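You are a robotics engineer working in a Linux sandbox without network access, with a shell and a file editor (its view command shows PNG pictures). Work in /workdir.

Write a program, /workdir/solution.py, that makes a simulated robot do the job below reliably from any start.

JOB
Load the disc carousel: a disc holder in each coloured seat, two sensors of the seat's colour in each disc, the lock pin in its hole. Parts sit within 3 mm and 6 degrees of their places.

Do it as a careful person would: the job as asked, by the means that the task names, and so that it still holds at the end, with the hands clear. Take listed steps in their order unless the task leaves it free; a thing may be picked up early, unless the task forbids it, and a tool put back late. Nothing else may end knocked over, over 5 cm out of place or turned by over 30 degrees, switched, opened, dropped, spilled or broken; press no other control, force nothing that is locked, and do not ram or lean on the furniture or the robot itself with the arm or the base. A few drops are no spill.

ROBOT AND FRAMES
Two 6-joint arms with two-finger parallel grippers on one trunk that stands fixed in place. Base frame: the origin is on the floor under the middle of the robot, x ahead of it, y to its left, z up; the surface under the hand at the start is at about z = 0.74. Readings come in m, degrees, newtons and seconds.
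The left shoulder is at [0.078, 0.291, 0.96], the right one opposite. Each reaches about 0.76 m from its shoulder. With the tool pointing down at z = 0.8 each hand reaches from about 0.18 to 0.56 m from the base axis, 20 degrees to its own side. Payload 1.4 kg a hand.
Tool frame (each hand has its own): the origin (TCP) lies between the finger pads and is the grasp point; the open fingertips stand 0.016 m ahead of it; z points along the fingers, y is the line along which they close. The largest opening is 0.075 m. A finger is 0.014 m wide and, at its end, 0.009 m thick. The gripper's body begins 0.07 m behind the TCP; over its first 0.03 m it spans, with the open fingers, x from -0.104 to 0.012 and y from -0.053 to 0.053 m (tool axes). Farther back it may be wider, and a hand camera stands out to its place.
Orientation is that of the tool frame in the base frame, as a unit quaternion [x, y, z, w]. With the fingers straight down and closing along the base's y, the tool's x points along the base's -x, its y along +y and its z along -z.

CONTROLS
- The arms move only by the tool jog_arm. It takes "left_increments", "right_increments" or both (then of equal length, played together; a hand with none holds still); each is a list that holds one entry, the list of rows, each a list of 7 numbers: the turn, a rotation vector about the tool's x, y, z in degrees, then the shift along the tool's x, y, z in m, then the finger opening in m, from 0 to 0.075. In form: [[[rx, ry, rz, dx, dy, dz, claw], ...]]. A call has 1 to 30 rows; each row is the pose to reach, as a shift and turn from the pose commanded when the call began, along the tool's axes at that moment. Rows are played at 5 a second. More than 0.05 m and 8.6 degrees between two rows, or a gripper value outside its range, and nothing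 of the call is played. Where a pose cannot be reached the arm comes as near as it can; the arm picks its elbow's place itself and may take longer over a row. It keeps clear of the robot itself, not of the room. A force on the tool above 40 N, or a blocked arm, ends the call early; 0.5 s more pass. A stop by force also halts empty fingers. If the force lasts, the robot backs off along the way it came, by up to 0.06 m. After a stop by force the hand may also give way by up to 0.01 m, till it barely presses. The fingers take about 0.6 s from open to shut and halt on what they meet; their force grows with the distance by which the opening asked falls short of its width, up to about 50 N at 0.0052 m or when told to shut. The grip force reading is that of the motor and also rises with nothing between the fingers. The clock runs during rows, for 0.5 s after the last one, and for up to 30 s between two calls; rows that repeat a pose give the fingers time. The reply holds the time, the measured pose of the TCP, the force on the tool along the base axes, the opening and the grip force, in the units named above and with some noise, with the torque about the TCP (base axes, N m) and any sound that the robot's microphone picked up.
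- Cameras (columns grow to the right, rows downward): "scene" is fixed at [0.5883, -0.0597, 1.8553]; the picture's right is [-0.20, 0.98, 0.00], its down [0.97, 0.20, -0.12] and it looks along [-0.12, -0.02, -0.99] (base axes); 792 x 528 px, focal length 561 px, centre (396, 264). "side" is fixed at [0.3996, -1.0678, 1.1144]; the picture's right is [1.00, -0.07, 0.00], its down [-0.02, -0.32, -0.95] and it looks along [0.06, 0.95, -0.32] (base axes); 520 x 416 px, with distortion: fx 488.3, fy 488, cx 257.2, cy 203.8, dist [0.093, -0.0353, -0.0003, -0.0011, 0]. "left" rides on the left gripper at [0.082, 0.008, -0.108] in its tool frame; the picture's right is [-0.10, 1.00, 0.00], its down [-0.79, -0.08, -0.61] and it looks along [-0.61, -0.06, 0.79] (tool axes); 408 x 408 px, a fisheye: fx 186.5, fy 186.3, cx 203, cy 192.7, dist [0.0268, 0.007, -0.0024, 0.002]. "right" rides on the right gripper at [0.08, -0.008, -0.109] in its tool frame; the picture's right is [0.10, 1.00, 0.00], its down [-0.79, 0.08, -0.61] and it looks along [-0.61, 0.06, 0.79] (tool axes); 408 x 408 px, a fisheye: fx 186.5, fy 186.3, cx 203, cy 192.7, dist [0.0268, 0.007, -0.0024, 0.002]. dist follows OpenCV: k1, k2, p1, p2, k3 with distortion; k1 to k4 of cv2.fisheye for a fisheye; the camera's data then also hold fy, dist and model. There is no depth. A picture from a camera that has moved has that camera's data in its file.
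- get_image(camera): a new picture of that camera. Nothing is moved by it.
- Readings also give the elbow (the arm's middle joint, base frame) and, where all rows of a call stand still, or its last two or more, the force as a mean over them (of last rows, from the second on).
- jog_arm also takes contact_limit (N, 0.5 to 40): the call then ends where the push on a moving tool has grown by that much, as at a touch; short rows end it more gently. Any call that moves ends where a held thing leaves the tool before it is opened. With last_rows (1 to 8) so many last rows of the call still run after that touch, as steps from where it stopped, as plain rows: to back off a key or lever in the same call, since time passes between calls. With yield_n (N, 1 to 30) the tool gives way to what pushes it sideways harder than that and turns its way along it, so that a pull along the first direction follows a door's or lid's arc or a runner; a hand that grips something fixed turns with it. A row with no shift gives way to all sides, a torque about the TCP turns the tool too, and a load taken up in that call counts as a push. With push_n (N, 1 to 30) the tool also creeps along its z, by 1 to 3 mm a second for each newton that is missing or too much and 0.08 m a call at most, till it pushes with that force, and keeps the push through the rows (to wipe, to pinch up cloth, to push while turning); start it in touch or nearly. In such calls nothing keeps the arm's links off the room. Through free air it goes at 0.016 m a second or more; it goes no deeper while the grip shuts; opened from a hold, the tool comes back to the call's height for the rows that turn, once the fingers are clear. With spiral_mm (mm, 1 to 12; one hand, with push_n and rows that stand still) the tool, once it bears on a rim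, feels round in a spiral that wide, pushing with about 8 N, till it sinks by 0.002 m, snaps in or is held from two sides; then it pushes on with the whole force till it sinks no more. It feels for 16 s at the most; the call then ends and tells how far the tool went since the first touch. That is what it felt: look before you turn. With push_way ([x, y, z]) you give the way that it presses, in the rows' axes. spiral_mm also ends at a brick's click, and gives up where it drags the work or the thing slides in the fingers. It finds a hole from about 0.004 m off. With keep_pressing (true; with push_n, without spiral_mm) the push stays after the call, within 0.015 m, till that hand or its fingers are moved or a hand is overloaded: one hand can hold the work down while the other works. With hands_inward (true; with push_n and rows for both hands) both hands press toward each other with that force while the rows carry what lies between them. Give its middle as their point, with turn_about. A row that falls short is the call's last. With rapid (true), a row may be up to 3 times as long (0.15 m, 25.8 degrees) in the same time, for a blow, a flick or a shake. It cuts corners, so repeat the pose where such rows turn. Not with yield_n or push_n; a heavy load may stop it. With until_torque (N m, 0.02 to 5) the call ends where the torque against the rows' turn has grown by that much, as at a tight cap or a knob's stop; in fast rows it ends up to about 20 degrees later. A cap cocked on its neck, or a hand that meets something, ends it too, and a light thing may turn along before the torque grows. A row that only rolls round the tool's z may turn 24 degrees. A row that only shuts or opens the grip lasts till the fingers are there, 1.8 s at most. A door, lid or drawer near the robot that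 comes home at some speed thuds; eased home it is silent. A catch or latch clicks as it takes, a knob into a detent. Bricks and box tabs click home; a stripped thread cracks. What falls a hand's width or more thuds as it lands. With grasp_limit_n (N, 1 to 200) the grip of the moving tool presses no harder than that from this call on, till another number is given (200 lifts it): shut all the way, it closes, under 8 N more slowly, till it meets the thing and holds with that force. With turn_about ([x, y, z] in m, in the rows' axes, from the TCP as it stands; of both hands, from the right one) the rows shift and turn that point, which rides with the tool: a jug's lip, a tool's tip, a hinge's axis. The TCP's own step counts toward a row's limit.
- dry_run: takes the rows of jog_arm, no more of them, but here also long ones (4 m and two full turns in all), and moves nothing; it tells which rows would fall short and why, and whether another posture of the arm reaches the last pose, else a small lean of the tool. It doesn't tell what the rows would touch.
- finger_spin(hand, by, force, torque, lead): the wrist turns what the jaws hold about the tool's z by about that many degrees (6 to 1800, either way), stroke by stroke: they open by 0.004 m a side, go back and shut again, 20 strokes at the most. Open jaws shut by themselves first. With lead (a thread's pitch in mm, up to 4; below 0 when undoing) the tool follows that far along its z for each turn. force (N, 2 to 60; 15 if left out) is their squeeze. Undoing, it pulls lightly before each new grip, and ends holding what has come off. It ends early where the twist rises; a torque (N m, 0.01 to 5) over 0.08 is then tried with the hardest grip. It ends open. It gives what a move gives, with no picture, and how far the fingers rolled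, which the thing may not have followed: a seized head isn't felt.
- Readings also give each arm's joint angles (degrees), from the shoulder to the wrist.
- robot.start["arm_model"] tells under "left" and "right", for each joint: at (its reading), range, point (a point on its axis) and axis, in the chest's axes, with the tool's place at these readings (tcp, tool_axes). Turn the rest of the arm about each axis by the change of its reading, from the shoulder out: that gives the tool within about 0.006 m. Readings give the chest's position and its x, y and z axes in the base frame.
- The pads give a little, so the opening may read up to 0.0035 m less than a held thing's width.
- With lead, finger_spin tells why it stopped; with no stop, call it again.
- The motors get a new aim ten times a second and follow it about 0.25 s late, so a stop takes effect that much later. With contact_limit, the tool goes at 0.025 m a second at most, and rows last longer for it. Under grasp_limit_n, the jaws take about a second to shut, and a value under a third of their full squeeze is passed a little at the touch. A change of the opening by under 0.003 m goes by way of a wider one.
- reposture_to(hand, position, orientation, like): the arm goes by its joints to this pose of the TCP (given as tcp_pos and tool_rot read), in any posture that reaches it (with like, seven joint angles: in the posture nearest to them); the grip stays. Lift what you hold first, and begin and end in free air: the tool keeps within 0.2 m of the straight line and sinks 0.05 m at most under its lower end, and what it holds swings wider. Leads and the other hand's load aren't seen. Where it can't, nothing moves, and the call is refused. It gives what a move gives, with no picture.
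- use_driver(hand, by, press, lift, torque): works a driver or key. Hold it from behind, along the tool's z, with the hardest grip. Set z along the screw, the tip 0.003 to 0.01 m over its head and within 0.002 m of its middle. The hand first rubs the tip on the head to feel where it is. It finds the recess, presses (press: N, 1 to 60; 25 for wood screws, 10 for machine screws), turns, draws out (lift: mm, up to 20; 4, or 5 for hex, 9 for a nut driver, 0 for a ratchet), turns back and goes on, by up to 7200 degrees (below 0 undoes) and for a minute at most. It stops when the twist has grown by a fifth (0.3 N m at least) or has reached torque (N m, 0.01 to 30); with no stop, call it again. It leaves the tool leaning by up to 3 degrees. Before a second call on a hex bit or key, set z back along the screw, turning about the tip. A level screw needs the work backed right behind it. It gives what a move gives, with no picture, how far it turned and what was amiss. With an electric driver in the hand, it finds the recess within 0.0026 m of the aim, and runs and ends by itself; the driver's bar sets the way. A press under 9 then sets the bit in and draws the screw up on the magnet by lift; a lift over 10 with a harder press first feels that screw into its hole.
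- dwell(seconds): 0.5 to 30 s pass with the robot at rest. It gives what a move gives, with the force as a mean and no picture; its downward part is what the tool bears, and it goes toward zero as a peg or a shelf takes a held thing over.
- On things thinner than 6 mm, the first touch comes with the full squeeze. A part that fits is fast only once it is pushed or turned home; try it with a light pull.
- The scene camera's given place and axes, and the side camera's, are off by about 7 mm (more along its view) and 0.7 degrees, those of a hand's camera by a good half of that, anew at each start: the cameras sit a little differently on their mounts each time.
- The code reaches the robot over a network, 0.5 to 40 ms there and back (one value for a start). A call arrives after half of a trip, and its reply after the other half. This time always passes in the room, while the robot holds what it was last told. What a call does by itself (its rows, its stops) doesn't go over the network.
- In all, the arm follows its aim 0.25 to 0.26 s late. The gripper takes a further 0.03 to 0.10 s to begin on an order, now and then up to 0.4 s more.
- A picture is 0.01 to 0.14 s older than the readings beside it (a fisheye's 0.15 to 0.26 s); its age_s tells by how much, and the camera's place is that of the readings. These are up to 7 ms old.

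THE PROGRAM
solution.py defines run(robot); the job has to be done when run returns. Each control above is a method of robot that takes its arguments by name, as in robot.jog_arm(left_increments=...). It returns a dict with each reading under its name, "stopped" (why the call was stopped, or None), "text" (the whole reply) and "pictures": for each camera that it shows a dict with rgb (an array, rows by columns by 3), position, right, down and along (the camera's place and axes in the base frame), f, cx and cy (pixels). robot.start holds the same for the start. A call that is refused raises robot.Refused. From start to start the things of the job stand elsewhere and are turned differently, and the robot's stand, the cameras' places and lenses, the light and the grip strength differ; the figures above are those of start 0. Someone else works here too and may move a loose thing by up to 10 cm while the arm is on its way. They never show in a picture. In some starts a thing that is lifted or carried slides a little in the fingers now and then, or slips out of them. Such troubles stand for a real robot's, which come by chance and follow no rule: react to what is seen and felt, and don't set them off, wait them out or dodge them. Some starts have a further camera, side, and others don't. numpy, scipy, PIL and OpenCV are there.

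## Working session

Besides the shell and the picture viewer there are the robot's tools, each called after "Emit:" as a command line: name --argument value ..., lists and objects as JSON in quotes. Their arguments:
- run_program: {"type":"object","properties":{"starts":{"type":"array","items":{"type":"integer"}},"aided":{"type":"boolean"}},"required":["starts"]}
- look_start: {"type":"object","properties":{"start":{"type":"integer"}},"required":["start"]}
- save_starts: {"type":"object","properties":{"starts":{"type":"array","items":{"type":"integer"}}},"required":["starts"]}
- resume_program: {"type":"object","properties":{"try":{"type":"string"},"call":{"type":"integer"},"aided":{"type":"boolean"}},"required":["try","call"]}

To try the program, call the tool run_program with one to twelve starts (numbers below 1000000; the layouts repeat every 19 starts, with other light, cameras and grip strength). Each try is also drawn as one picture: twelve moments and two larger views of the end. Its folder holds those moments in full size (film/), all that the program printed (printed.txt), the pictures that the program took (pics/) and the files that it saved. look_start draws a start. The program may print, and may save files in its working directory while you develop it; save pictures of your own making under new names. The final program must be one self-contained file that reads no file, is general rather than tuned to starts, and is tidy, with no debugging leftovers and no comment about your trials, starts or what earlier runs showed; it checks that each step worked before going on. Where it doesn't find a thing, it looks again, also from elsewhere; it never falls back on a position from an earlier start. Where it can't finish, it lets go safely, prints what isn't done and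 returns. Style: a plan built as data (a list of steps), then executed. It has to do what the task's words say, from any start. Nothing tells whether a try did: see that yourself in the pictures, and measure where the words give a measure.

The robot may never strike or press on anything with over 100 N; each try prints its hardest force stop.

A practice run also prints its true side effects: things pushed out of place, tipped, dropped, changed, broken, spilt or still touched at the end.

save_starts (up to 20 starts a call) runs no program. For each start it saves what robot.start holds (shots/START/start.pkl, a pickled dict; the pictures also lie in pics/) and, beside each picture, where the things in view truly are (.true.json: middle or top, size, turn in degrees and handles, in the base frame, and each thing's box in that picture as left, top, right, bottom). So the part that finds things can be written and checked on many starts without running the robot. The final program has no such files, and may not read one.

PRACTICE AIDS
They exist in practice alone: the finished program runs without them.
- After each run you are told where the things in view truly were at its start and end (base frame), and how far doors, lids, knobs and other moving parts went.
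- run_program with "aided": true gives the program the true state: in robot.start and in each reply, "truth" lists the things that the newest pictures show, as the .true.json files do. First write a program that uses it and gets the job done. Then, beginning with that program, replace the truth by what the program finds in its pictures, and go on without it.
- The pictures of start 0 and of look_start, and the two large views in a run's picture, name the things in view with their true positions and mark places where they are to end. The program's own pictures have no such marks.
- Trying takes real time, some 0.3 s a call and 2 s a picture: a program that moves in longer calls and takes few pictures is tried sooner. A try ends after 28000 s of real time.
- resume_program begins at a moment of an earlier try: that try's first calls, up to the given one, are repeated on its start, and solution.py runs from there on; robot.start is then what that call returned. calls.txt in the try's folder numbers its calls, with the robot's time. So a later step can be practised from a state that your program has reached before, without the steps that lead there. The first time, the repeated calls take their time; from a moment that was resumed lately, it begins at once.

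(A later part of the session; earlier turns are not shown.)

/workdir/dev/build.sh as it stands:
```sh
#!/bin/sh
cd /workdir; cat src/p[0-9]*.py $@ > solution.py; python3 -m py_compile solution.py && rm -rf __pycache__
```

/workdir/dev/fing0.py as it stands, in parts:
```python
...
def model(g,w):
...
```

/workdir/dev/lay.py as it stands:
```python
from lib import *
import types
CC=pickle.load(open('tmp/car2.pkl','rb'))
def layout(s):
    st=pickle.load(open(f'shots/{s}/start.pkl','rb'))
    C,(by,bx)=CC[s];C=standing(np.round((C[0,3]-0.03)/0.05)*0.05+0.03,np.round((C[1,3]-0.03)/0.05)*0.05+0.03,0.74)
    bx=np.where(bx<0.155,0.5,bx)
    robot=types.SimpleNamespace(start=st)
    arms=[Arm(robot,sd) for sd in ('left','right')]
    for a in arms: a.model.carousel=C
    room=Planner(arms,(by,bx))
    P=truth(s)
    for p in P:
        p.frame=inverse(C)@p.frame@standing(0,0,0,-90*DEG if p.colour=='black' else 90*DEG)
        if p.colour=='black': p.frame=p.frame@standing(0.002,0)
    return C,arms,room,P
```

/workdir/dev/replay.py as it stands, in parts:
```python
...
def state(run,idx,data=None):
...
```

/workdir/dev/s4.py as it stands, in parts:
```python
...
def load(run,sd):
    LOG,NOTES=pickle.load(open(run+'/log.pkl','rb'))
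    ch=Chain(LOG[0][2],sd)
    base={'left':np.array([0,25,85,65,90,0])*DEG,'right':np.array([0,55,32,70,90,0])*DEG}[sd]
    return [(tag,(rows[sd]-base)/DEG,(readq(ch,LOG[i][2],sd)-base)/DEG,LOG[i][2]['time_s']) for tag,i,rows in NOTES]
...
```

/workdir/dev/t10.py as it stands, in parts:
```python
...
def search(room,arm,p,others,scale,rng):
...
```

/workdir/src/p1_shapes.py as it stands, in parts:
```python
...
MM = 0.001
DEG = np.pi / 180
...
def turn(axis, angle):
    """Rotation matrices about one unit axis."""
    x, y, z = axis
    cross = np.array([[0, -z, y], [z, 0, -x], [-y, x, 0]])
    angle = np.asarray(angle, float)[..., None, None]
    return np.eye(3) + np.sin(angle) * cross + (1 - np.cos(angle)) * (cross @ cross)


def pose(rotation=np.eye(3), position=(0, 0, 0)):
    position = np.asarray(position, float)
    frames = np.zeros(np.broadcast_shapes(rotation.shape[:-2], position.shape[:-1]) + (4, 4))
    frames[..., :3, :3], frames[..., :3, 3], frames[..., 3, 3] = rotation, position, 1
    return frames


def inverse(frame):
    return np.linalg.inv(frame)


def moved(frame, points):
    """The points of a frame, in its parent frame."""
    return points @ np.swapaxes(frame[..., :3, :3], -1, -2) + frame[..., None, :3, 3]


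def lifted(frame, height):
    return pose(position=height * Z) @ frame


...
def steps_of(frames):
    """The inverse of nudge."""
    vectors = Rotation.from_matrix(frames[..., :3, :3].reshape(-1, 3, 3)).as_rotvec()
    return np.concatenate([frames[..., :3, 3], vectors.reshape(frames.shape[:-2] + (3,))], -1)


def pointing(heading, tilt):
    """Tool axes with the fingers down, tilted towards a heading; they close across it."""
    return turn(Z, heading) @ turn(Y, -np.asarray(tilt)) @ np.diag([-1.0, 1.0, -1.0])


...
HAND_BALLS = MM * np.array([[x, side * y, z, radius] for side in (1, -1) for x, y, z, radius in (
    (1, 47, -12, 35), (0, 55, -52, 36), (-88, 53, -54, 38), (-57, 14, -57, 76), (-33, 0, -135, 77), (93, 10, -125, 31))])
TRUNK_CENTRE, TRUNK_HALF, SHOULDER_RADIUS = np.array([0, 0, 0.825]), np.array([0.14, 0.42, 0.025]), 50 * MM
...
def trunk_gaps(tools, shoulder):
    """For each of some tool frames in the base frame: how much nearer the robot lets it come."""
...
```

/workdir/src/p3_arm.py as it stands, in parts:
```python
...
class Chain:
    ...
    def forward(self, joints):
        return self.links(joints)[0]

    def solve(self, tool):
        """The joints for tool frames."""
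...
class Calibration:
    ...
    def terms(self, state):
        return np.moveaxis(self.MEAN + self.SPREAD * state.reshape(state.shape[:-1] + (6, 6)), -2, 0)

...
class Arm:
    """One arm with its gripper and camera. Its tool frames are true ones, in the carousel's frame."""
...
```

```bash
cd /workdir && cat dev/lib.py | head -60; cat dev/replay.py; cat dev/res.py; cat dev/t2.py
```

```text
import glob,pickle,json,time,sys
for f in sorted(glob.glob('/workdir/src/p[0-9]*.py')): exec(compile(open(f).read(),f,'exec'))
np.set_printoptions(precision=4,suppress=True,linewidth=200)
def sv(n,im): cv2.imwrite('/workdir/tmp/'+n,np.ascontiguousarray(im[...,::-1]) if im.ndim==3 else im)
def truth(s):
    names={}
    for c in ('scene','side','left','right'):
        for t in json.load(open(f'/workdir/shots/{s}/pics/000_{c}.true.json'))['things']: names[(t['name'],tuple(t['centre']))]=t
    return [tpart(t) for t in names.values()]
def tpart(t):
    n=t['name'];col='black' if 'disc' in n else 'orange' if 'pin' in n else n.split('-')[0]
    F=standing(*t['centre'][:2],t['centre'][2]-t['size'][2]/2,t['yaw']*DEG)
    return Part(col,F)
def big(view,s=3): return cv2.resize(view.lens['rgb'],None,fx=s,fy=s,interpolation=cv2.INTER_CUBIC)
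def dots(im,uv,s=3,col=(255,0,255)):
    for u in (uv+.5)*s-.5:
        if np.abs(u).max()<5000: cv2.circle(im,(int(round(u[0]*16)),int(round(u[1]*16))),12,col,-1,cv2.LINE_AA,4)
    return im
def drawpart(im,view,p,s=3,col=(255,0,255),seated=False):
    e=part_edges(p.colour,(inverse(p.frame)@view.frame)[:3,3],seated)
    return dots(im,view.project(moved(p.frame,e[:,0])),s,col)
def loadrun(run):
    if not run.startswith('runs'): run=glob.glob('/workdir/runs/'+run.replace('_','_start'))[0]
    LOG,NOTES=pickle.load(open(run+'/log.pkl','rb'))
    V={}
    for f in glob.glob(run+'/pics*.pkl'):
        for i,b in pickle.load(open(f,'rb')).items(): LOG[i][2]['pictures'][LOG[i][1]['camera']]['rgb']=b
    for k,i,sd,d in NOTES:
        if k=='look':
            pic=dict(LOG[i-1][2]['pictures'][sd]);pic['rgb']=cv2.imdecode(pic['rgb'],1)
            v=View(pic,d['frame']);v.hidden=np.unpackbits(d['hidden']).reshape(v.hidden.shape);v.note=d;v.side=sd;v.refits=[];v.truth=LOG[i-1][2].get('truth');V[i-1]=v
        if k=='refit' and i-1 in V: V[i-1].refits.append((sd,d))
    return LOG,NOTES,V
def crop(v,s=4,half=60,rings=True,centre=None):
    im=big(v,s);raw=im.copy()
    if rings: dots(im,v.project(seat_edges(v.frame[:3,3])[:,0]),s,(0,255,255))
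    for col,d in v.refits: drawpart(im,v,Part(col,d['frame']),s)
    for c in cv2.findContours(cv2.resize(v.hidden,None,fx=s,fy=s,interpolation=cv2.INTER_NEAREST),cv2.RETR_LIST,cv2.CHAIN_APPROX_NONE)[0]: cv2.polylines(im,[c],True,(0,255,0),1)
    c=v.pixels(moved(inverse(v.note['mount']),np.array([[0,0,0.025]])))[0] if centre is None else np.array(centre)
    x,y=(np.clip(c,half,408-half)*s).astype(int)
    return [a[y-half*s:y+half*s,x-half*s:x+half*s] for a in (raw,im)]
from lib import *
import types
def state(run,idx,data=None):
    LOG,NOTES,V=data or loadrun(run);C=[d for k,i,s,d in NOTES if k=='take'][0]['carousel']
    robot=types.SimpleNamespace(start=LOG[0][2],Refused=KeyError);job=Job(robot)
    for a in job.arms:
        a.model.carousel=C;v=V[max(i for i in V if i<=idx and V[i].side==a.side)]
        a.model.state=v.note['state'];a.mount=v.note['mount'];a.joints=v.note['q']
    p=[dict(l[2]['pictures']['scene']) for l in LOG[1:] if l[0]=='get_image' and l[1]['camera']=='scene'][0]
    p['rgb']=cv2.imdecode(p['rgb'],1)
    view,_=locate_carousel(p);job.scene_frame=view.frame;job.planner=Planner(job.arms,find_backdrop(view));job.floor=find_floor(view)
    d=[d for k,i,s,d in NOTES if k in('take','hunt') and i<=idx+1][-1]
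    job.loose=[Part(c,f) for c,f in d['parts']];job.fitted={k:Part(*x) for k,x in d['fitted'].items()}
    return job,LOG,NOTES,V


# ---- dev resume: rebuild the job's state after call idx of an earlier run
import glob,types
def restore(robot,run,idx):
    L,N=pickle.load(open(glob.glob('/workdir/runs/'+run.replace('_','_start'))[0]+'/log.pkl','rb'))
    r=Logged(robot);r.start=L[0][2];LOG.append(('start',{},L[0][2],0));job=Job(r)
    C=[d for k,i,s,d in N if k=='take'][0]['carousel']
    for a in job.arms: a.model.carousel=C
    pic=[dict(l[2]['pictures']['scene']) for l in L[1:] if l[0]=='get_image' and l[1]['camera']=='scene'][0];pic['rgb']=cv2.imdecode(pic['rgb'],1)
    view,_=locate_carousel(pic);job.scene_frame=view.frame;job.planner=Planner(job.arms,find_backdrop(view))
    last=None
    for k,i,s,d in N:
        if i>idx+1: break
        a=job.arms[s=='right']
        if k=='look':
            if d['located']: a.model.learn(d['q'],d['slack'],d['frame'],d['fit'][1])
            a.mount=d['mount'];a.trim=d['frame']@inverse(a.model.camera(d['q'],d['slack']))
        if k=='send': a.joints,a.command,a.slack,a.opening,a.width=d['q'],d['cmds'][-1],d['slack'],d['opening'],d['width'];last=(a,i)
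        if k in('take','hunt'):
            job.loose=[Part(c,f,MM,0.9) for c,f in d['parts']];job.fitted={n:Part(c,f,MM,0.9) for n,(c,f) in d['fitted'].items()}
            for b in job.arms: b.held=None
        if k=='take': job.taken=d
        if k=='put':
            a.held=Part(job.taken['colour'],d['held']);job.loose=[p for p in job.loose if not np.allclose(p.frame,job.taken['frame'])]
        if k=='sight': a.held.frame=d['held']
    for a in job.arms:
        lastcall=max([i for i in range(1,idx+1) if a.side+'_increments' in L[i][1] or L[i][1].get('hand')==a.side])
        if L[lastcall][0]=='reposture_to': a.command=a.joints;a.read(L[lastcall][2])
    return job
def run(robot):
    try: experiment(robot)
    except Exception: print(traceback.format_exc(limit=-4))
    finally: finish()
from lay import *
steps=[('black',SEATS[c],c) for c in SEATS]+[(c,SEATS[c]@SLOTS[k],k) for c in ('green','blue','purple','red','yellow') for k in SLOTS]+[('orange',LOCK,'')]
FULL=[Part(c,g) for c,g,_ in steps[:-1]]
def desc(l,room,P):
    others=[p for p in P if p is not l.part];T=l.part.frame@skewed(l.grasp,l.skew).frame;G=l.goal@l.grasp.frame
    pad=moved(l.grasp.frame,PAD[None])[0]*1000
    return f"{l.arm.side[0]}{'' if l.grasp.square else ' ROUGH' if l.grasp.width else ' DRAG'} t{np.degrees(np.arcsin(-l.grasp.frame[2,0])):.0f} w{l.grasp.width*1000:.0f} sk{(steps_of(l.skew.turn)[4:]/DEG).round() if l.skew.cost else 0} pad{pad[1]:.0f},{pad[2]:.0f} gap {(room.gaps(l.arm,T[None],l.grasp.width+SPARE,others)[:,0]*1000).round().astype(int).tolist()}/{room.clearance(l.arm,G,l.grasp.width+SPARE,others)*1000:.0f} elb {l.arm.reach(T)[0][2]/DEG:.0f}/{l.arm.reach(G)[0][2]/DEG:.0f} c{l.cost:.1f}"+('' if l.last else f" ->{l.goal[:2,3].round(2)}")
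def simulate(C,arms,room,P,show=8):
    done=[];bad=0
    for p in P:
        if p.kind is DISC_KIND: continue
        o=[q for q in P if q is not p]
        now,then=room.takes(p,o)[1].min(),room.takes(p,o+FULL)[1].min()
        if then>now+3:
            goal=[g for c,g,_ in steps if c==p.colour][0]
            L=[l for l in room.legs(p,goal,P,-99,FULL) if not l.last]
            if L: l=min(L,key=lambda l:l.cost);print('   early',p.colour,(C@p.frame)[:2,3].round(2),round(now,1),round(then,1),desc(l,room,P));p.frame=l.goal
    for col,goal,nm in steps:
        for n in range(3):
            L=[l for p in P if p.colour==col and p not in done for l in room.legs(p,goal,P,DETOUR*(1+n))]
            if min([l.cost for l in L],default=np.inf)>DRAG_COST+DETOUR*(1+n)+2: L+=[l for p in P if p.colour==col and p not in done for l in room.drags(p,P,DETOUR*(1+n))]
            if not L:
                p=[p for p in P if p.colour==col and p not in done][0];bad+=1
                print('   IMPOSSIBLE',col,nm,(C@p.frame)[:2,3].round(3),p.frame[:2,3].round(3),round(yaw_of(p.frame)/DEG),'take',room.takes(p,[q for q in P if q is not p])[1].min());p.frame=goal;done.append(p);break
            l=min(L,key=lambda l:l.cost)
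            if l.cost>show or not l.last: print('  ',col,nm,(C@l.part.frame)[:2,3].round(2),desc(l,room,P))
            l.part.frame=l.goal
            if l.last: done.append(l.part);break
    return bad
if __name__=='__main__':
  for s in map(int,sys.argv[1:]):
    t=time.time();C,arms,room,P=layout(s);print('==',s,C[:2,3]);simulate(C,arms,room,P);print('  t',round(time.time()-t,1),flush=True)
```

```bash
cd /workdir && sed -n 215,318p src/p1_shapes.py; ls dev; grep -l "HAND_BALLS\|balls" dev/*.py
```

```text
def finger_points(shape, opening):
    """The corners of both fingers, by finger and section."""
    z, near, far, thickness = shape.T
    finger = np.stack([np.c_[x, opening / 2 + y, z] for x in (near, far) for y in (0 * thickness, thickness)], 1)
    return np.stack([finger, finger * (1, -1, 1)])


def finger_gaps(tools, opening, obstacles):
    """For each of some tool frames: about how far the fingers stay from the obstacles' top edges, up to 2 cm."""
    rims = np.vstack([moved(frame, np.c_[section.points, np.full(len(section.points), top - frame[2, 3])])
                      for section, frame, top in obstacles])
    near = (rims > tools[:, :3, 3].min(0) - 0.12) & (rims < tools[:, :3, 3].max(0) + 0.12)
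    x, y, z = np.moveaxis(moved(inverse(tools), rims[near.all(1)]), -1, 0)
    y = np.abs(y) - opening / 2
    close = (y > -0.02) & (y < 0.05) & (x < 0.03) & (z < 0.04 + np.minimum(x / 2, 0))
    x, y, z, least = x[close], y[close], z[close], np.full(len(tools), 0.02)
    gaps = [np.max([x - near, far - x, -y, y - thickness, z - tip], 0) for tip, near, far, thickness in FINGER_ROOM]
    np.minimum.at(least, close.nonzero()[0], np.min(gaps, 0))
    return least


def box_points(low, high, counts):
    axes = [np.linspace(*span) for span in zip(low, high, counts)]
    return MM * np.stack(np.meshgrid(*axes), -1).reshape(-1, 3)


BODY = box_points((-104, -53, -70), (12, 53, -100), (7, 7, 2))
CAMERA_BOX = box_points((-13, -13, -26), (13, 13, 1), (3, 3, 2))


def hand_points(opening, mount):
    return np.vstack([finger_points(FINGER_ROOM, opening).reshape(-1, 3), BODY, moved(mount, CAMERA_BOX)])


# The robot keeps balls on either side of each hand (x, y, z, radius) off its shoulders and their plate.
HAND_BALLS = MM * np.array([[x, side * y, z, radius] for side in (1, -1) for x, y, z, radius in (
    (1, 47, -12, 35), (0, 55, -52, 36), (-88, 53, -54, 38), (-57, 14, -57, 76), (-33, 0, -135, 77), (93, 10, -125, 31))])
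TRUNK_CENTRE, TRUNK_HALF, SHOULDER_RADIUS = np.array([0, 0, 0.825]), np.array([0.14, 0.42, 0.025]), 50 * MM
# That plate as the cameras see it, and its front in tiles, with a margin.
TRUNK, TRUNK_TOP = Section(163, 437), 0.859
TRUNK_TILES = [box_points((x - 40, y, 859), (x, y + 25, 859), (2, 2, 1)) for x in (92, 132, 172) for y in range(-450, 450, 25)]


def trunk_gaps(tools, shoulder):
    """For each of some tool frames in the base frame: how much nearer the robot lets it come."""
    centres = moved(tools, HAND_BALLS[:, :3])
    beyond = np.abs(centres - TRUNK_CENTRE) - TRUNK_HALF
    plate = np.linalg.norm(np.maximum(beyond, 0), axis=-1) + np.minimum(beyond.max(-1), 0)
    joint = np.linalg.norm(centres - shoulder, axis=-1) - SHOULDER_RADIUS
    return (np.minimum(plate, joint) - HAND_BALLS[:, 3]).min(-1)


@dataclass(eq=False)
class Part:
    colour: str
    frame: np.ndarray
    error: float = np.inf
    match: float = 0.0
    view: object = None

    @property
    def kind(self):
        return SORTS[self.colour].kind

    @property
    def upright(self):
        return bool(self.frame[2, 2] > 0.94)

    @property
    def on_table(self):
        return self.solid[:, 2].min() < 3 * MM

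    @property
    def solid(self):
        return moved(self.frame, self.kind.bulk.prism(0, self.kind.height))

    @property
    def top(self):
        return self.solid[:, 2].max()

    @property
    def obstacle(self):
        if self.upright:
            return Obstacle(self.kind.bulk, self.frame, self.top)
        return Obstacle(self.kind.fallen, pose(position=self.solid.mean(0)), self.top)

    @property
    def head(self):
        return moved(self.frame, head_of(self.kind)[None])[0]

    @property
    def merit(self):
        return self.match ** 2 / self.error

    def distance(self, other):
        return np.linalg.norm((self.head - other.head)[:2])

    def may_be(self, other):
        """Whether this sighting may be of a part that is known already."""
        doubt = 2 * self.error * (self.colour == other.colour)
        return self.distance(other) < self.kind.bulk.half.min() + other.kind.bulk.half.min() + doubt


a1.py
a2.py
a3.py
a4.py
a5.py
a6.py
b1.py
base1.py
build.sh
c1.py
c2.py
cal0.py
cal1.py
cal2.py
cam0.py
col0.py
crop0.py
drops.py
e10.py
e5.py
e6.py
e7.py
e8.py
e9.py
ed.py
exp2.py
exp3.py
fing0.py
fr0.py
g1.py
geo0.py
h0.py
h1.py
h2.py
h3.py
h4.py
hist.py
hull.py
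inject.py
kin0.py
lay.py
lay0.py
lib.py
m1.py
m2.py
path.py
probe_finger.py
probe_rim.py
probe_trunk.py
replay.py
res.py
rim.py
s1.py
s2.py
s3.py
s4.py
s5.py
s6.py
s7.py
s8.py
short.py
sil.py
stuck.py
t0.py
t1.py
t10.py
t11.py
t12.py
t13.py
t14.py
t15.py
t16.py
t17.py
t18.py
t19.py
t2.py
t3.py
t4.py
t5.py
t6.py
t7.py
t8.py
t9.py
trunk.py
trunk2.py
trunk3.py
trunk4.py
u1.py
u2.py
v.py
v2.py
v3.py
wrap.py
z.py
```

```bash
cd /workdir && export OMP_NUM_THREADS=1 OPENBLAS_NUM_THREADS=1 && cat > dev/k1.py <<'E'
from replay import *
job,LOG,NOTES,V=state('032_35',815)
a=job.arms[1]
print(a.model.terms(a.model.state)/np.array([[MM]*3+[DEG]*3]+[[DEG]*6]*4+[[MM]*3+[DEG]*3]))
for k,i,s,d in NOTES:
    if k=='send' and 815<i<822:
        print(i,s,len(d['cmds']))
        T=a.chain.forward(d['cmds'])
        for q,t in zip(d['cmds'],T):
            c=moved(t,HAND_BALLS[:,:3]);b=np.abs(c-TRUNK_CENTRE)-TRUNK_HALF;pl=np.linalg.norm(np.maximum(b,0),axis=-1)+np.minimum(b.max(-1),0)-HAND_BALLS[:,3]
            print('  ',(q/DEG).round(),t[:3,3].round(3),t[:3,2].round(2),round(trunk_gaps(t,a.chain.points[1])*1000,1),pl.argmin())
        print('  reached',(d['q']/DEG).round(),a.chain.forward(d['q'])[:3,3])
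E
python3 dev/k1.py
```

```text
[[10.9895  1.2818 -4.3401 -0.2738 -1.2181  0.0049]
 [ 0.     -0.2464  0.7491  2.8876 -0.2923  0.8481]
 [ 0.      0.0995 -0.1172  0.6841  0.3562  0.    ]
 [ 0.      0.      0.      0.124   0.0983  0.    ]
 [ 0.0034 -0.001  -0.0002 -0.0089  0.0213  0.0182]
 [ 3.4298 -1.654  -7.3165  0.363  -0.0746 -0.1094]]
818 right 19
   [ 50.  20. 105.  52.  89.  -5.] [ 0.262 -0.062  0.874] [ 0.01  0.04 -1.  ] 55.5 0
   [ 50.  19. 104.  54.  89.  -5.] [ 0.262 -0.063  0.883] [ 0.01  0.04 -1.  ] 59.8 0
   [ 50.  18. 102.  58.  89.  -6.] [ 0.263 -0.064  0.898] [ 0.01  0.04 -1.  ] 68.1 0
   [50. 17. 98. 62. 89. -6.] [ 0.263 -0.065  0.919] [ 0.01  0.04 -1.  ] 82.0 0
   [50. 17. 97. 63. 89. -6.] [ 0.263 -0.065  0.924] [ 0.01  0.04 -1.  ] 85.8 0
   [50. 17. 97. 63. 89. -6.] [ 0.263 -0.065  0.924] [ 0.01  0.04 -1.  ] 85.8 0
   [ 36.  15. 102.  67.  92.  -8.] [ 0.29  -0.151  0.92 ] [-0.04 -0.07 -1.  ] 107.2 0
   [ 22.  14. 107.  70.  94. -11.] [ 0.289 -0.231  0.919] [-0.14 -0.13 -0.98] 99.2 0
   [  8.  12. 111.  73.  97. -13.] [ 0.266 -0.301  0.917] [-0.26 -0.15 -0.95] 87.5 0
   [ -6.  11. 117.  75.  99. -16.] [ 0.225 -0.356  0.917] [-0.39 -0.11 -0.91] 58.7 0
   [-20.  10. 122.  77. 101. -18.] [ 0.174 -0.39   0.917] [-0.51 -0.02 -0.86] 26.9 0
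   [-20.  10. 122.  77. 101. -18.] [ 0.174 -0.39   0.917] [-0.51 -0.02 -0.86] 26.9 0
   [-20.  12. 123.  74. 101. -18.] [ 0.175 -0.39   0.9  ] [-0.52 -0.02 -0.85] 33.7 0
   [-20.  16. 126.  67. 101. -18.] [ 0.174 -0.39   0.873] [-0.52 -0.02 -0.85] 16.1 0
   [-20.  19. 128.  62. 101. -18.] [ 0.174 -0.39   0.852] [-0.52 -0.02 -0.85] 5.1 0
   [-20.  22. 129.  59. 101. -18.] [ 0.173 -0.39   0.837] [-0.52 -0.02 -0.85] 2.9 0
   [-20.  23. 130.  56. 101. -18.] [ 0.173 -0.39   0.828] [-0.52 -0.02 -0.85] 2.7 0
   [-20.  24. 130.  56. 101. -18.] [ 0.173 -0.39   0.825] [-0.52 -0.02 -0.85] 2.7 0
   [-20.  24. 130.  56. 101. -18.] [ 0.173 -0.39   0.825] [-0.52 -0.02 -0.85] 2.7 0
  reached [-20.  16. 126.  67. 101. -18.] [ 0.1776 -0.3897  0.8743]
820 right 15
   [-20.  15. 125.  69. 101. -18.] [ 0.179 -0.391  0.88 ] [-0.5  -0.02 -0.86] 24.1 0
   [-20.  13. 124.  71. 101. -18.] [ 0.179 -0.39   0.889] [-0.5  -0.02 -0.86] 30.6 0
   [-20.  12. 123.  74. 101. -18.] [ 0.178 -0.39   0.904] [-0.5  -0.02 -0.86] 35.1 0
   [-20.  10. 121.  77. 101. -18.] [ 0.178 -0.39   0.917] [-0.5  -0.02 -0.86] 30.8 0
   [-20.  10. 121.  77. 101. -18.] [ 0.178 -0.39   0.917] [-0.5  -0.02 -0.86] 30.8 0
   [-20.  10. 122.  77. 101. -17.] [ 0.177 -0.389  0.915] [-0.5  -0.02 -0.86] 30.2 0
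   [-20.  10. 122.  77. 100. -17.] [ 0.176 -0.386  0.915] [-0.5  -0.01 -0.87] 28.8 0
   [-20.  10. 122.  77. 100. -17.] [ 0.176 -0.386  0.915] [-0.5  -0.01 -0.87] 28.8 0
   [-20.  12. 123.  74. 100. -17.] [ 0.176 -0.386  0.9  ] [-0.52 -0.   -0.86] 34.0 0
   [-20.  16. 126.  67. 100. -17.] [ 0.175 -0.386  0.873] [-0.52 -0.   -0.86] 17.2 0
   [-20.  19. 128.  62. 100. -17.] [ 0.175 -0.386  0.852] [-0.52 -0.   -0.86] 6.8 0
   [-20.  22. 129.  59. 100. -17.] [ 0.174 -0.386  0.837] [-0.51 -0.   -0.86] 4.7 0
   [-20.  23. 130.  56. 100. -17.] [ 0.174 -0.386  0.828] [-0.51 -0.   -0.86] 4.5 0
   [-20.  24. 130.  56. 100. -17.] [ 0.174 -0.386  0.825] [-0.51 -0.   -0.86] 4.5 0
   [-20.  24. 130.  56. 100. -17.] [ 0.174 -0.386  0.825] [-0.51 -0.   -0.86] 4.5 0
  reached [-20.  15. 126.  67. 100. -17.] [ 0.1769 -0.3871  0.8741]
```

```bash
cd /workdir && cat dev/probe_trunk.py dev/trunk4.py; ls runs | tr '\n' ' ' | cut -c1-3000; python3 - <<'E'
import pickle,glob
for r in sorted(glob.glob('/workdir/runs/032_*')):
    L,N=pickle.load(open(r+'/log.pkl','rb'));s=L[0][2]
    print(r[-8:],s['chest position'],s['arm_model']['right']['point'][:2])
E
```

```text
def _run(robot):
    job=Job(robot);job.survey();job.attempt(job.seek);say('LOOSE',[pd(p) for p in job.loose])
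    rng=np.random.default_rng(int(abs(robot.start['left_tcp_pos'][0])*1e4));out=[]
    t0=time.time()
    while len(out)<700 and time.time()-t0<600:
        arm=job.arms[len(out)%2];ch=arm.chain
        y=arm.outward*rng.uniform(-0.2,0.55);z=0.76+rng.uniform(0,1)**2*0.2
        A=pointing(np.arctan2(y-0.3*arm.outward,0.15)+rng.uniform(-118,118)*DEG,rng.uniform(-40,45)*DEG)@turn(X,rng.normal()*10*DEG)
        xs=np.linspace(0.33,0.10,24);F=pose(A,np.c_[xs,0*xs+y,0*xs+z]);q=ch.solve(F)
        ok=(np.minimum(q-ch.limits[:,0],ch.limits[:,1]-q).min(1)>2*DEG)&(q[:,2]>25*DEG)
        g=least_gaps(moved(F,hand_points(0.03,arm.mount)),[TRUNK])
        st=np.flatnonzero(ok&(g>0.019))
        if not len(st): continue
        a=st[0];b=a
        while b+1<24 and ok[b+1]: b+=1
        if g[b]>0.019 and (y*arm.outward>0.05 or rng.random()<0.5): continue
        top=ch.solve(lifted(F[a],max(0.95-z,0)))
        path=np.concatenate([ch.forward(np.linspace(arm.command,top,6)[1:]),F[a:b+1]])
        op=rng.choice([0.018,0.032,0.065])
        steps=steps_of(inverse(ch.forward(arm.command))@path)
        try: r=robot.r.dry_run(**{arm.side+'_increments':[np.c_[steps[:,3:]/DEG,steps[:,:3],np.full(len(path),op)].tolist()]})
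        except robot.Refused as e: say('REF',e);continue
        if len(out)<3: print(r.keys(),r['text'][:1500])
        out.append((arm.side,path,op,arm.mount,r['text']))
    pickle.dump((out,robot.start['arm_model']),open('dry.pkl','wb'))
from trunk import *
from scipy.optimize import least_squares
S=[(side,pose(position=min(sh,0.01)*X)@b,op) for side,a,b,op,sh in B if b is not None and b[2,3]<0.86]
T=np.array([s[1] for s in S]);OP=np.array([s[2] for s in S]);SD=np.array([s[0]=='left' for s in S])
Q=np.array([A[s[0]].chain.solve(s[1]) for s in S]);print(len(S))
def boxgap(p,fx,hy,top,bot):
    d=np.stack([p[...,0]-fx,np.abs(p[...,1])-hy,np.maximum(p[...,2]-top,bot-p[...,2])],-1)
    return np.linalg.norm(np.maximum(d,0),axis=-1)+np.minimum(d.max(-1),0)
sp=np.array([[1, 46, -12, 35], [-89, 54, -56, 36], [1, 56, -53, 35], [-58, 0, -60, 76], [92, 12, -127, 30], [-24, 0, -162, 71]],float)
def G(p):
    s=p.reshape(-1,4)*MM;P=np.concatenate([s[:,:3],s[:,:3]*(1,-1,1)]);R=np.r_[s[:,3],s[:,3]]
    return boxgap(moved(T,P),0.14,0.42,0.85,0.80)-R
r=least_squares(lambda p:np.r_[G(p).min(1)*1000,(p-sp.ravel())/30],sp.ravel(),loss='soft_l1',f_scale=3)
g=G(r.x)*1000;f=g.min(1);print(np.percentile(f,[0,1,5,25,50,75,90,95,99,100]).round(1),r.x.reshape(-1,4).round().astype(int).tolist())
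for k in np.argsort(f)[list(range(0,40,4))+list(range(-24,0))]:
    print(round(f[k]),S[k][0][0],(T[k,:3,3]*1000).round().astype(int).tolist(),(Q[k]/DEG).round().astype(int).tolist(),g[k].argmin()%6,OP[k])
print('with shoulder')
SH=np.array([A[s[0]].chain.points[0] for s in S]);print(SH[0])
def G(p):
    s=p[2:].reshape(-1,4)*MM;P=np.concatenate([s[:,:3],s[:,:3]*(1,-1,1)]);R=np.r_[s[:,3],s[:,3]];W=moved(T,P)
    d=W-SH[:,None];d[...,2]=np.minimum(W[...,2]-p[1]*MM,0)
    return np.minimum(boxgap(W,0.14,0.42,0.85,0.80),np.linalg.norm(d,axis=-1)-p[0]*MM)-R
sp=np.array([[1, 45, -11, 36], [-87, 51, -54, 39], [0, 54, -52, 36], [-58, 14, -58, 76], [92, 11, -125, 31], [-29, 0, -150, 76]],float)
r=least_squares(lambda p:np.r_[G(p).min(1)*1000,(p[2:]-sp.ravel())/30],np.r_[50,900,sp.ravel()],loss='soft_l1',f_scale=3)
g=G(r.x)*1000;f=g.min(1);print(np.percentile(f,[0,1,5,25,50,75,90,95,99,100]).round(1),r.x[:2],r.x[2:].reshape(-1,4).round().astype(int).tolist())
for k in np.argsort(f)[list(range(0,40,8))+list(range(-10,0))]:
    print(round(f[k]),S[k][0][0],(T[k,:3,3]*1000).round().astype(int).tolist(),(Q[k]/DEG).round().astype(int).tolist(),g[k].argmin()%6,OP[k])
002_start0 003_start0 004_start0 005_start0 005_start12 005_start16 006_start0 006_start16 007_start0 007_start16 008_start0 009_start0 010_start0 011_start1 011_start2 012_start3 012_start4 012_start5 012_start6 013_start3 014_start16 014_start4 015_start11 015_start7 015_start8 015_start9 016_start8 016_start9 017_start11 017_start7 017_start8 017_start9 018_start10 018_start13 018_start14 018_start9 019_start13 020_start0 021_start0 022_start10 023_start12 023_start15 023_start16 023_start17 023_start18 023_start23 023_start24 023_start29 024_start0 024_start12 024_start2 025_start12 025_start2 026_start0 026_start12 027_start23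 028_start16 028_start23 029_start25 029_start26 029_start27 029_start28 029_start30 029_start31 029_start34 029_start35 029_start36 029_start37 029_start42 029_start48 030_start0 030_start11 030_start13 030_start2 030_start5 030_start9 031_start25 031_start27 031_start31 031_start34 031_start35 031_start37 031_start38 031_start39 031_start40 031_start41 031_start42 031_start43 032_start25 032_start27 032_start31 032_start35 032_start37 032_start38 032_start39 032_start45 032_start47 032_start49 032_start51 032_start52 
_start25 [0.0001, 0.0001, 0.96] [[0.06, -0.3, -0.0409], [0.0788, -0.3069, 0.0]]
_start27 [-0.0001, -0.0001, 0.96] [[0.06, -0.3, -0.0409], [0.0787, -0.3071, 0.0]]
_start31 [0.0001, -0.0001, 0.9599] [[0.06, -0.3, -0.0409], [0.0781, -0.3085, 0.0]]
_start35 [0.0001, -0.0001, 0.9601] [[0.06, -0.3, -0.0409], [0.0768, -0.3109, 0.0]]
_start37 [-0.0001, -0.0002, 0.96] [[0.06, -0.3, -0.0409], [0.0777, -0.3093, 0.0]]
_start38 [-0.0001, 0.0001, 0.9601] [[0.06, -0.3, -0.0409], [0.0774, -0.3099, 0.0]]
_start39 [0.0, 0.0, 0.9601] [[0.06, -0.3, -0.0409], [0.0736, -0.2853, 0.0]]
_start45 [-0.0, -0.0001, 0.96] [[0.06, -0.3, -0.0409], [0.0755, -0.3126, 0.0]]
_start47 [-0.0, 0.0, 0.9601] [[0.06, -0.3, -0.0409], [0.0785, -0.3077, 0.0]]
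_start49 [0.0, 0.0001, 0.9598] [[0.06, -0.3, -0.0409], [0.0793, -0.3053, 0.0]]
_start51 [-0.0001, -0.0, 0.9598] [[0.06, -0.3, -0.0409], [0.078, -0.3086, 0.0]]
_start52 [-0.0001, -0.0, 0.9599] [[0.06, -0.3, -0.0409], [0.0786, -0.3073, 0.0]]
```

```bash
cd /workdir && cat dev/trunk.py | head -40; cat > dev/probe_self.py <<'E'
def _run(robot):
    arm=Arm(robot,'right');ch=arm.chain
    def dry(qs,op=0.031):
        qs=np.radians(qs)
        path=ch.forward(np.concatenate([np.linspace(arm.command,qs[0],5)[1:],qs[1:]]))
        steps=steps_of(inverse(ch.forward(arm.command))@path)
        r=robot.r.dry_run(right_increments=[np.c_[steps[:,3:]/DEG,steps[:,:3],np.full(len(path),op)].tolist()])
        return r['text'][:330].replace('\n',' ')
    a,b=np.array([-20,10,122,77,101,-18.]),np.array([-20,24,130,56,101,-18.])
    P=np.linspace(a,b,8)
    print('asis',dry(P))
    print('op75',dry(P,0.075));print('op5',dry(P,0.005))
    for d in (-30,-15,15,30,50): print('q0',d,dry(P+[d,0,0,0,0,0]))
    for d in (-20,-10): print('q1',d,dry(P+[0,d,0,0,0,0]))
    for d in (-60,-30,30,60): print('q5',d,dry(P+[0,0,0,0,0,d]))
    for d in (-20,-10,10): print('q4',d,dry(P+[0,0,0,0,d,0]))
E
sh dev/build.sh dev/wrap.py dev/probe_self.py
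```

```text
from lay import *
import re
C,arms,room,P=layout(0);A={a.side:a for a in arms}
B=[];from collections import Counter;why=Counter()
for s in (23,16):
    out,_=pickle.load(open(f'runs/028_start{s}/dry.pkl','rb'))
    for side,path,op,mount,text in out:
        m=re.search(r'\(row (\d+): (.*?); short by ([\d.]+) m',text)
        if not m: why['ok']+=1;B.append((side,path[-1],None,op,'ok'));continue
        k=int(m[1])-1;why[m[2][:20],k>5]+=1
        if k>5 and 'body' in m[2]: B.append((side,path[k-1],path[k],op,float(m[3])))
if __name__=='__main__':
    print(why)
    R=[]
    for side,a,b,op,sh in B:
        if b is None: continue
        arm=A[side];H=hand_points(op,arm.mount);T=pose(position=min(sh,0.01)*X)@b
        q=arm.chain.solve(T);pts=moved(T,H)
        aside=TRUNK.section.gap(moved(inverse(TRUNK.frame),pts));above=pts[:,2]-TRUNK.top
        g=np.where((aside>0)&(above>0),np.hypot(aside,above),np.maximum(aside,above));k=g.argmin()
        R.append((round(g[k]*1000),side[0],(T[:3,3]*1000).round().astype(int).tolist(),(q/DEG).round().astype(int).tolist(),'pt',(H[k]*1000).round().astype(int).tolist(),(pts[k]*1000).round().astype(int).tolist(),sh))
    R.sort(key=lambda r:r[0]);print(len(R),np.percentile([r[0] for r in R],[0,5,25,50,75,90,95,100]))
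    for r in R[::12]: print(*r)
```

Emit:
run_program --starts '[35]' --aided true

```text
start 35: the program ran to its end; ended at 0 s after 17 calls; force stops 0; side effects: none; picture: runs/033_start35/film.png
truly, at the start (base frame, m): disc holder middle [0.277, 0.177, 0.75], turned -124.0 degrees; green-top sensor middle [0.198, -0.27, 0.758], turned -135.0 degrees; green-top sensor middle [0.395, -0.432, 0.758], turned -178.0 degrees; disc holder middle [0.392, 0.162, 0.75], turned 51.0 degrees; blue-top sensor middle [0.588, -0.354, 0.758], turned -150.0 degrees; blue-top sensor middle [0.372, -0.269, 0.758], turned 150.0 degrees; disc holder middle [0.208, 0.011, 0.75], turned 42.0 degrees; purple-top sensor middle [0.441, -0.5, 0.758], turned -145.0 degrees; purple-top sensor middle [0.508, -0.555, 0.758], turned -104.0 degrees; disc holder middle [0.44, 0.056, 0.75], turned 1.0 degrees; red-top sensor middle [0.188, -0.511, 0.758], turned 97.0 degrees; red-top sensor middle [0.284, -0.341, 0.758], turned 37.0 degrees; disc holder middle [0.288, 0.312, 0.75], turned -3.0 degrees; yellow-top sensor middle [0.171, -0.384, 0.758], turned 64.0 degrees; yellow-top sensor middle [0.434, -0.292, 0.758], turned 13.0 degrees; lock pin middle [0.276, -0.604, 0.763], turned 55.0 degrees
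truly, at the end (base frame, m): disc holder middle [0.277, 0.177, 0.75], turned -124.0 degrees; green-top sensor middle [0.198, -0.27, 0.758], turned -135.0 degrees; green-top sensor middle [0.395, -0.432, 0.758], turned -178.0 degrees; disc holder middle [0.392, 0.162, 0.75], turned 51.0 degrees; blue-top sensor middle [0.588, -0.354, 0.758], turned -150.0 degrees; blue-top sensor middle [0.372, -0.269, 0.758], turned 150.0 degrees; disc holder middle [0.208, 0.011, 0.75], turned 42.0 degrees; purple-top sensor middle [0.441, -0.5, 0.758], turned -145.0 degrees; purple-top sensor middle [0.508, -0.555, 0.758], turned -104.0 degrees; disc holder middle [0.44, 0.056, 0.75], turned 1.0 degrees; red-top sensor middle [0.188, -0.511, 0.758], turned 97.0 degrees; red-top sensor middle [0.284, -0.341, 0.758], turned 37.0 degrees; disc holder middle [0.288, 0.312, 0.75], turned -3.0 degrees; yellow-top sensor middle [0.171, -0.384, 0.758], turned 64.0 degrees; yellow-top sensor middle [0.434, -0.292, 0.758], turned 13.0 degrees; lock pin middle [0.276, -0.604, 0.763], turned 55.0 degrees
asis right hand would fall short: row 8, 9, 10, 11 (row 8: the arm would meet the robot's body; short by 0.008 m and 0.0 degrees; no clear posture reaches the last pose from here)
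op75 right hand would fall short: row 8, 9, 10, 11 (row 8: the arm would meet the robot's body; short by 0.008 m and 0.0 degrees; no clear posture reaches the last pose from here)
op5 right hand would fall short: row 8, 9, 10, 11 (row 8: the arm would meet the robot's body; short by 0.008 m and 0.0 degrees; no clear posture reaches the last pose from here)
q0 -30 right hand would fall short: row 7, 8, 9, 10, 11 (row 7: the arm would meet the robot's body; short by 0.005 m and 0.0 degrees; no clear posture reaches the last pose from here)
q0 -15 right hand would fall short: row 8, 9, 10, 11 (row 8: the arm would meet the robot's body; short by 0.016 m and 0.0 degrees; no clear posture reaches the last pose from here)
q0 15 every row is in reach
q0 30 every row is in reach
q0 50 right hand would fall short: row 8, 9, 10, 11 (row 8: the arm would meet the robot's body; short by 0.01 m and 0.0 degrees; no clear posture reaches the last pose from here)
q1 -20 every row is in reach
q1 -10 every row is in reach
q5 -60 right hand would fall short: row 8, 9, 10, 11 (row 8: the arm would meet the robot's body; short by 0.006 m and 0.0 degrees; no clear posture reaches the last pose from here)
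q5 -30 right hand would fall short: row 8, 9, 10, 11 (row 8: the arm would meet the robot's body; short by 0.007 m and 0.0 degrees; no clear posture reaches the last pose from here)
q5 30 right hand would fall short: row 8, 9, 10, 11 (row 8: the arm would meet the robot's body; short by 0.006 m and 0.0 degrees; no clear posture reaches the last pose from here)
q5 60 right hand would fall short: row 8, 9, 10, 11 (row 8: the arm would meet the robot's body; short by 0.007 m and 0.0 degrees; no clear posture reaches the last pose from here)
q4 -20 every row is in reach
q4 -10 right hand would fall short: row 11 (row 11: the arm would meet the robot's body; short by 0.008 m and 0.0 degrees; no clear posture reaches the last pose from here; it does with the tool turned by [-1.0, -15.0, -2.0] degrees about the base axes)
q4 10 right hand would fall short: row 8, 9, 10, 11 (row 8: the arm would meet the robot's body; short by 0.01 m and 0.0 degrees; no clear posture reaches the last pose from here)
real 4 in calls 0 calls 1
```

```bash
cd /workdir && sed -n 1,215p src/p1_shapes.py
```

```text
"""Load the disc carousel: five disc holders, two sensors in each, then the lock pin.

All work is done in the carousel's frame: origin on the table under its axle, x towards
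the purple seat, z up. Lengths are in metres. The motors' readings are some degrees off,
so each arm is calibrated on the coloured seats, and every grasp and every insertion is
aimed with the hand's camera.
"""
from collections import Counter, namedtuple
from dataclasses import dataclass
from itertools import product

import cv2
import numpy as np
from scipy import ndimage
from scipy.spatial.transform import Rotation

MM = 0.001
DEG = np.pi / 180
X, Y, Z = np.eye(3)


class Trouble(Exception):
    """A step did not work."""


# ---------------------------------------------------------------- poses

def turn(axis, angle):
    """Rotation matrices about one unit axis."""
    x, y, z = axis
    cross = np.array([[0, -z, y], [z, 0, -x], [-y, x, 0]])
    angle = np.asarray(angle, float)[..., None, None]
    return np.eye(3) + np.sin(angle) * cross + (1 - np.cos(angle)) * (cross @ cross)


def pose(rotation=np.eye(3), position=(0, 0, 0)):
    position = np.asarray(position, float)
    frames = np.zeros(np.broadcast_shapes(rotation.shape[:-2], position.shape[:-1]) + (4, 4))
    frames[..., :3, :3], frames[..., :3, 3], frames[..., 3, 3] = rotation, position, 1
    return frames


def inverse(frame):
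    return np.linalg.inv(frame)


def moved(frame, points):
    """The points of a frame, in its parent frame."""
    return points @ np.swapaxes(frame[..., :3, :3], -1, -2) + frame[..., None, :3, 3]


def lifted(frame, height):
    return pose(position=height * Z) @ frame


def backed(tool, distance):
    """A tool frame drawn back as nearly upward as the fingers can slide along what is between them."""
    return pose(position=distance * unit(Z - tool[2, 1] * tool[:3, 1])) @ tool


def standing(x, y, z=0.0, yaw=0.0):
    return pose(turn(Z, yaw), (x, y, z))


def yaw_of(frame):
    return np.arctan2(frame[1, 0], frame[0, 0])


def levelled(frame, like):
    """A frame with the height and the attitude of another one."""
    return pose(turn(Z, yaw_of(frame @ inverse(like))) @ like[:3, :3], (*frame[:2, 3], like[2, 3]))


def nudge(steps):
    """The frames of (shift, rotation vector) six-vectors."""
    steps = np.asarray(steps, float)
    rotation = Rotation.from_rotvec(steps[..., 3:].reshape(-1, 3)).as_matrix()
    return pose(rotation.reshape(steps.shape[:-1] + (3, 3)), steps[..., :3])


def steps_of(frames):
    """The inverse of nudge."""
    vectors = Rotation.from_matrix(frames[..., :3, :3].reshape(-1, 3, 3)).as_rotvec()
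    return np.concatenate([frames[..., :3, 3], vectors.reshape(frames.shape[:-2] + (3,))], -1)


def pointing(heading, tilt):
    """Tool axes with the fingers down, tilted towards a heading; they close across it."""
    return turn(Z, heading) @ turn(Y, -np.asarray(tilt)) @ np.diag([-1.0, 1.0, -1.0])


def unit(vectors):
    return vectors / (np.linalg.norm(vectors, axis=-1, keepdims=True) + 1e-12)


def shortfall(value, enough, scale):
    return (np.maximum(enough - value, 0) / scale) ** 2


# ---------------------------------------------------------------- shapes

class Section:
    """A convex cross-section: a box with round corners, cut off at x = flat (all in mm)."""

    def __init__(self, half_x, half_y, corner=0.0, flat=np.inf):
        self.half, self.corner, self.flat = np.array([half_x, half_y]) * MM, corner * MM, flat * MM
        angles = (np.arange(144) + 0.5) * 2.5 * DEG
        points = 1.5 * self.half * np.c_[np.cos(angles), np.sin(angles)]
        for _ in range(2):
            slopes = [self.gap(points + step) - self.gap(points - step) for step in np.eye(2) * 1e-5]
            self.normals = unit(np.stack(slopes, -1))
            for _ in range(30):
                points = points * (1 - self.gap(points) / self.half.max() / 1.5)[:, None]
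        self.points = points

    def gap(self, points):
        """The distance of points from the section; below zero inside it."""
        beyond = np.abs(points[..., :2]) - self.half + self.corner
        u, v = beyond[..., 0], beyond[..., 1]
        box = np.hypot(np.maximum(u, 0), np.maximum(v, 0)) + np.minimum(np.maximum(u, v), 0)
        return np.maximum(box - self.corner, points[..., 0] - self.flat)

    def prism(self, low, high):
        return np.vstack([np.c_[self.points[::4], np.full(36, z)] for z in (low, high)])


def circle(radius, flat=np.inf):
    return Section(radius, radius, radius, flat)


TABLE_HEIGHT = 0.74
PLATE, PLATE_BOTTOM, PLATE_TOP = circle(136.5), 34 * MM, 46 * MM
RING, RING_TOP = circle(37.3), 52 * MM
SEAT, SEAT_DEPTH = circle(29.65, flat=26.35), RING_TOP - PLATE_TOP
SEATS = {colour: standing(0, 0, PLATE_TOP, 72 * DEG * index) @ standing(92 * MM, 0)
         for index, colour in enumerate(("purple", "red", "yellow", "green", "blue"))}
DISC, DISC_HEIGHT = circle(29, flat=25.3), 20 * MM
MARK, MARK_PLACE = Section(1.63, 11.1), standing(24.07 * MM, 0, 20.3 * MM)
SLOT, SLOT_DEPTH = Section(6.25, 14.75, 4.75), 9 * MM
SLOTS = {"inner": standing(-13 * MM, 0, DISC_HEIGHT - SLOT_DEPTH),
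         "outer": standing(13 * MM, 0, DISC_HEIGHT - SLOT_DEPTH)}
HUB = circle(33)
LOCK_RING, LOCK_HOLE, LOCK_DEPTH = circle(12.1), circle(8), 24 * MM
LOCK = standing(-116 * MM, 0, PLATE_TOP - LOCK_DEPTH)

# A kind of part: its bulk; its head, which is told by colour; the stem under that; where it is gripped.
Kind = namedtuple("Kind", "name bulk height head head_low head_top stem grip_height fallen")
DISC_KIND = Kind("disc holder", DISC, DISC_HEIGHT, DISC, 1.5 * MM, DISC_HEIGHT, None, 18 * MM, circle(31))
SENSOR_KIND = Kind("sensor", Section(5.5, 14, 3), 36 * MM, Section(5.3, 12.55, 3.5), 21.3 * MM, 36.7 * MM,
                   Section(5.4, 13, 3), 26 * MM, circle(23))
PIN_KIND = Kind("lock pin", circle(11.5), 46 * MM, circle(11.1), 24 * MM, 43.5 * MM, circle(4.5), 39 * MM, circle(25))
KINDS = (DISC_KIND, SENSOR_KIND, PIN_KIND)


def head_of(kind):
    return (kind.head_low + kind.head_top) / 2 * Z


def resting(kind, attitude):
    """The frame of a part that rests on the table, turned somehow, with its middle over the origin."""
    lowest = (kind.bulk.prism(0, kind.height) @ attitude[2]).min()
    return pose(attitude, (*(-kind.height / 2 * attitude[:2, 2]), -lowest))


# The parts by colour: kind, number, paint, and hue and saturation against the table's colour.
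Sort = namedtuple("Sort", "kind count paint hue saturation")
SORTS = {"black": Sort(DISC_KIND, 5, None, None, None),
         "green": Sort(SENSOR_KIND, 2, (55, 150, 75), 125, 0.55),
         "blue": Sort(SENSOR_KIND, 2, (55, 105, 205), -138, 0.55),
         "purple": Sort(SENSOR_KIND, 2, (150, 70, 180), -59, 0.40),
         "red": Sort(SENSOR_KIND, 2, (210, 55, 55), 3, 0.95),
         "yellow": Sort(SENSOR_KIND, 2, (235, 180, 45), 36, 0.80),
         "orange": Sort(PIN_KIND, 1, (230, 80, 35), 11, 1.2)}


def similar(colour, other):
    """Whether two colours may be taken for each other."""
    return "black" in (colour, other) or abs(SORTS[colour].hue - SORTS[other].hue) < 20


# Upright prisms that the hands keep clear of: the carousel's foot, racks and bin, and its plate above the table.
Obstacle = namedtuple("Obstacle", "section frame top")
FURNITURE = [Obstacle(Section(136, 80), standing(0, 0), 12 * MM),
             Obstacle(Section(20, 111), standing(-3 * MM, -292 * MM), 13 * MM),
             Obstacle(Section(20, 111), standing(-95 * MM, -292 * MM), 13 * MM),
             Obstacle(Section(24, 24), standing(91 * MM, -235 * MM), 31 * MM),
             Obstacle(Section(120, 95), standing(395 * MM, 390 * MM), 130 * MM)]
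STATION = [*FURNITURE, Obstacle(PLATE, standing(0, 0), PLATE_TOP), *[Obstacle(RING, seat, RING_TOP) for seat in SEATS.values()]]
NEAR_EDGE = -0.19


def least_gaps(points, obstacles):
    """The least distance of each set of points from some obstacles, up to 2 cm."""
    least, low, high = np.full(len(points), 0.02), points.min(1), points.max(1)
    for section, frame, top in obstacles:
        beyond = np.maximum(low - frame[:3, 3], frame[:3, 3] - high)[:, :2].max(1)
        near = (beyond < np.linalg.norm(section.half) + 0.02) & (low[:, 2] < top + 0.02)
        if near.any():
            aside, above = section.gap(moved(inverse(frame), points[near])), points[near, :, 2] - top
            gaps = np.where((aside > 0) & (above > 0), np.hypot(aside, above), np.maximum(aside, above))
            least[near] = np.minimum(least[near], gaps.min(1))
    return least


# A finger's outline along the tool's z: z, near edge, far edge, thickness.
FINGER = MM * np.array([[17, 6.1, -6.2, 2.4], [8, 6.5, -14.2, 3.7], [0, 6.4, -20.3, 5.1],
                        [-10, 6.4, -26.5, 7.0], [-20, 7.1, -32.8, 10.3], [-32, 6.9, -40.7, 15.4],
                        [-44, 7.3, -49.9, 20.1], [-50, 12, -90, 23], [-70, 12, -90, 23]])
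# The room that a finger needs, as boxes that reach back from their z.
FINGER_ROOM = MM * np.array([[19.5, 7, -7, 9], [14, 7, -15, 9], [7.5, 7, -31, 9.4], [-4.5, 7, -50, 18],
                             [-18, 7, -72, 18], [-27, 7, -90, 24], [-38, 7, -98, 31]])
PAD = 10 * MM * Z
WIDEST = 75 * MM
```

```bash
cd /workdir && cat > dev/probe_trunk2.py <<'E'
def _run(robot):
    import re
    arms=[Arm(robot,s) for s in ('left','right')]
    rng=np.random.default_rng(int(abs(robot.start['left_tcp_pos'][0])*1e4));out=[]
    t0=time.time()
    def dry(arm,F):
        ch=arm.chain
        top=ch.solve(pose(position=0.04*X)@lifted(F[0],max(0.97-F[0,2,3],0)))
        path=np.concatenate([ch.forward(np.linspace(arm.command,top,5)[1:]),F])
        steps=steps_of(inverse(ch.forward(arm.command))@path)
        try: r=robot.r.dry_run(**{arm.side+'_increments':[np.c_[steps[:,3:]/DEG,steps[:,:3],np.full(len(path),0.03)].tolist()]})
        except robot.Refused as e: return None
        m=re.search(r'\(row (\d+): (.*?); short by ([\d.]+) m',r['text'])
        if not m: return len(F)
        return int(m[1])-5 if 'body' in m[2] else None
    while len(out)<900 and time.time()-t0<500:
        arm=arms[len(out)%2];ch=arm.chain
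        y=arm.outward*rng.uniform(-0.1,0.55);z=rng.uniform(0.755,0.93)
        A=pointing(np.arctan2(y-0.3*arm.outward,0.13)+rng.uniform(-118,118)*DEG*rng.choice([0.3,1]),rng.uniform(-42,45)*DEG)@turn(X,rng.normal()*8*DEG)
        xs=np.linspace(0.33,0.10,24);F=pose(A,np.c_[xs,0*xs+y,0*xs+z]);q=ch.solve(F)
        ok=(np.minimum(q-ch.limits[:,0],ch.limits[:,1]-q).min(1)>2*DEG)&(q[:,2]>25*DEG)
        g=trunk_gaps(F,ch.points[1])
        st=np.flatnonzero(ok&(g>0.03))
        if not len(st): continue
        a=st[0];b=a
        while b+1<24 and ok[b+1]: b+=1
        if g[a:b+1].min()>0.025: continue
        k=dry(arm,F[a:b+1])
        if k is None or k<1: continue
        if k>b-a: out.append((arm.side,F[a:b+1],None));continue
        xs=np.linspace(xs[a+k-1],xs[a+k],11);G=pose(A,np.c_[xs,0*xs+y,0*xs+z]);j=dry(arm,G)
        if j is None or j>10: continue
        out.append((arm.side,F[a:a+k],G[j]))
    pickle.dump((out,robot.start),open('dry.pkl','wb'));print(len(out))
E
sh dev/build.sh dev/wrap.py dev/probe_trunk2.py
```

```text
(no output)
```

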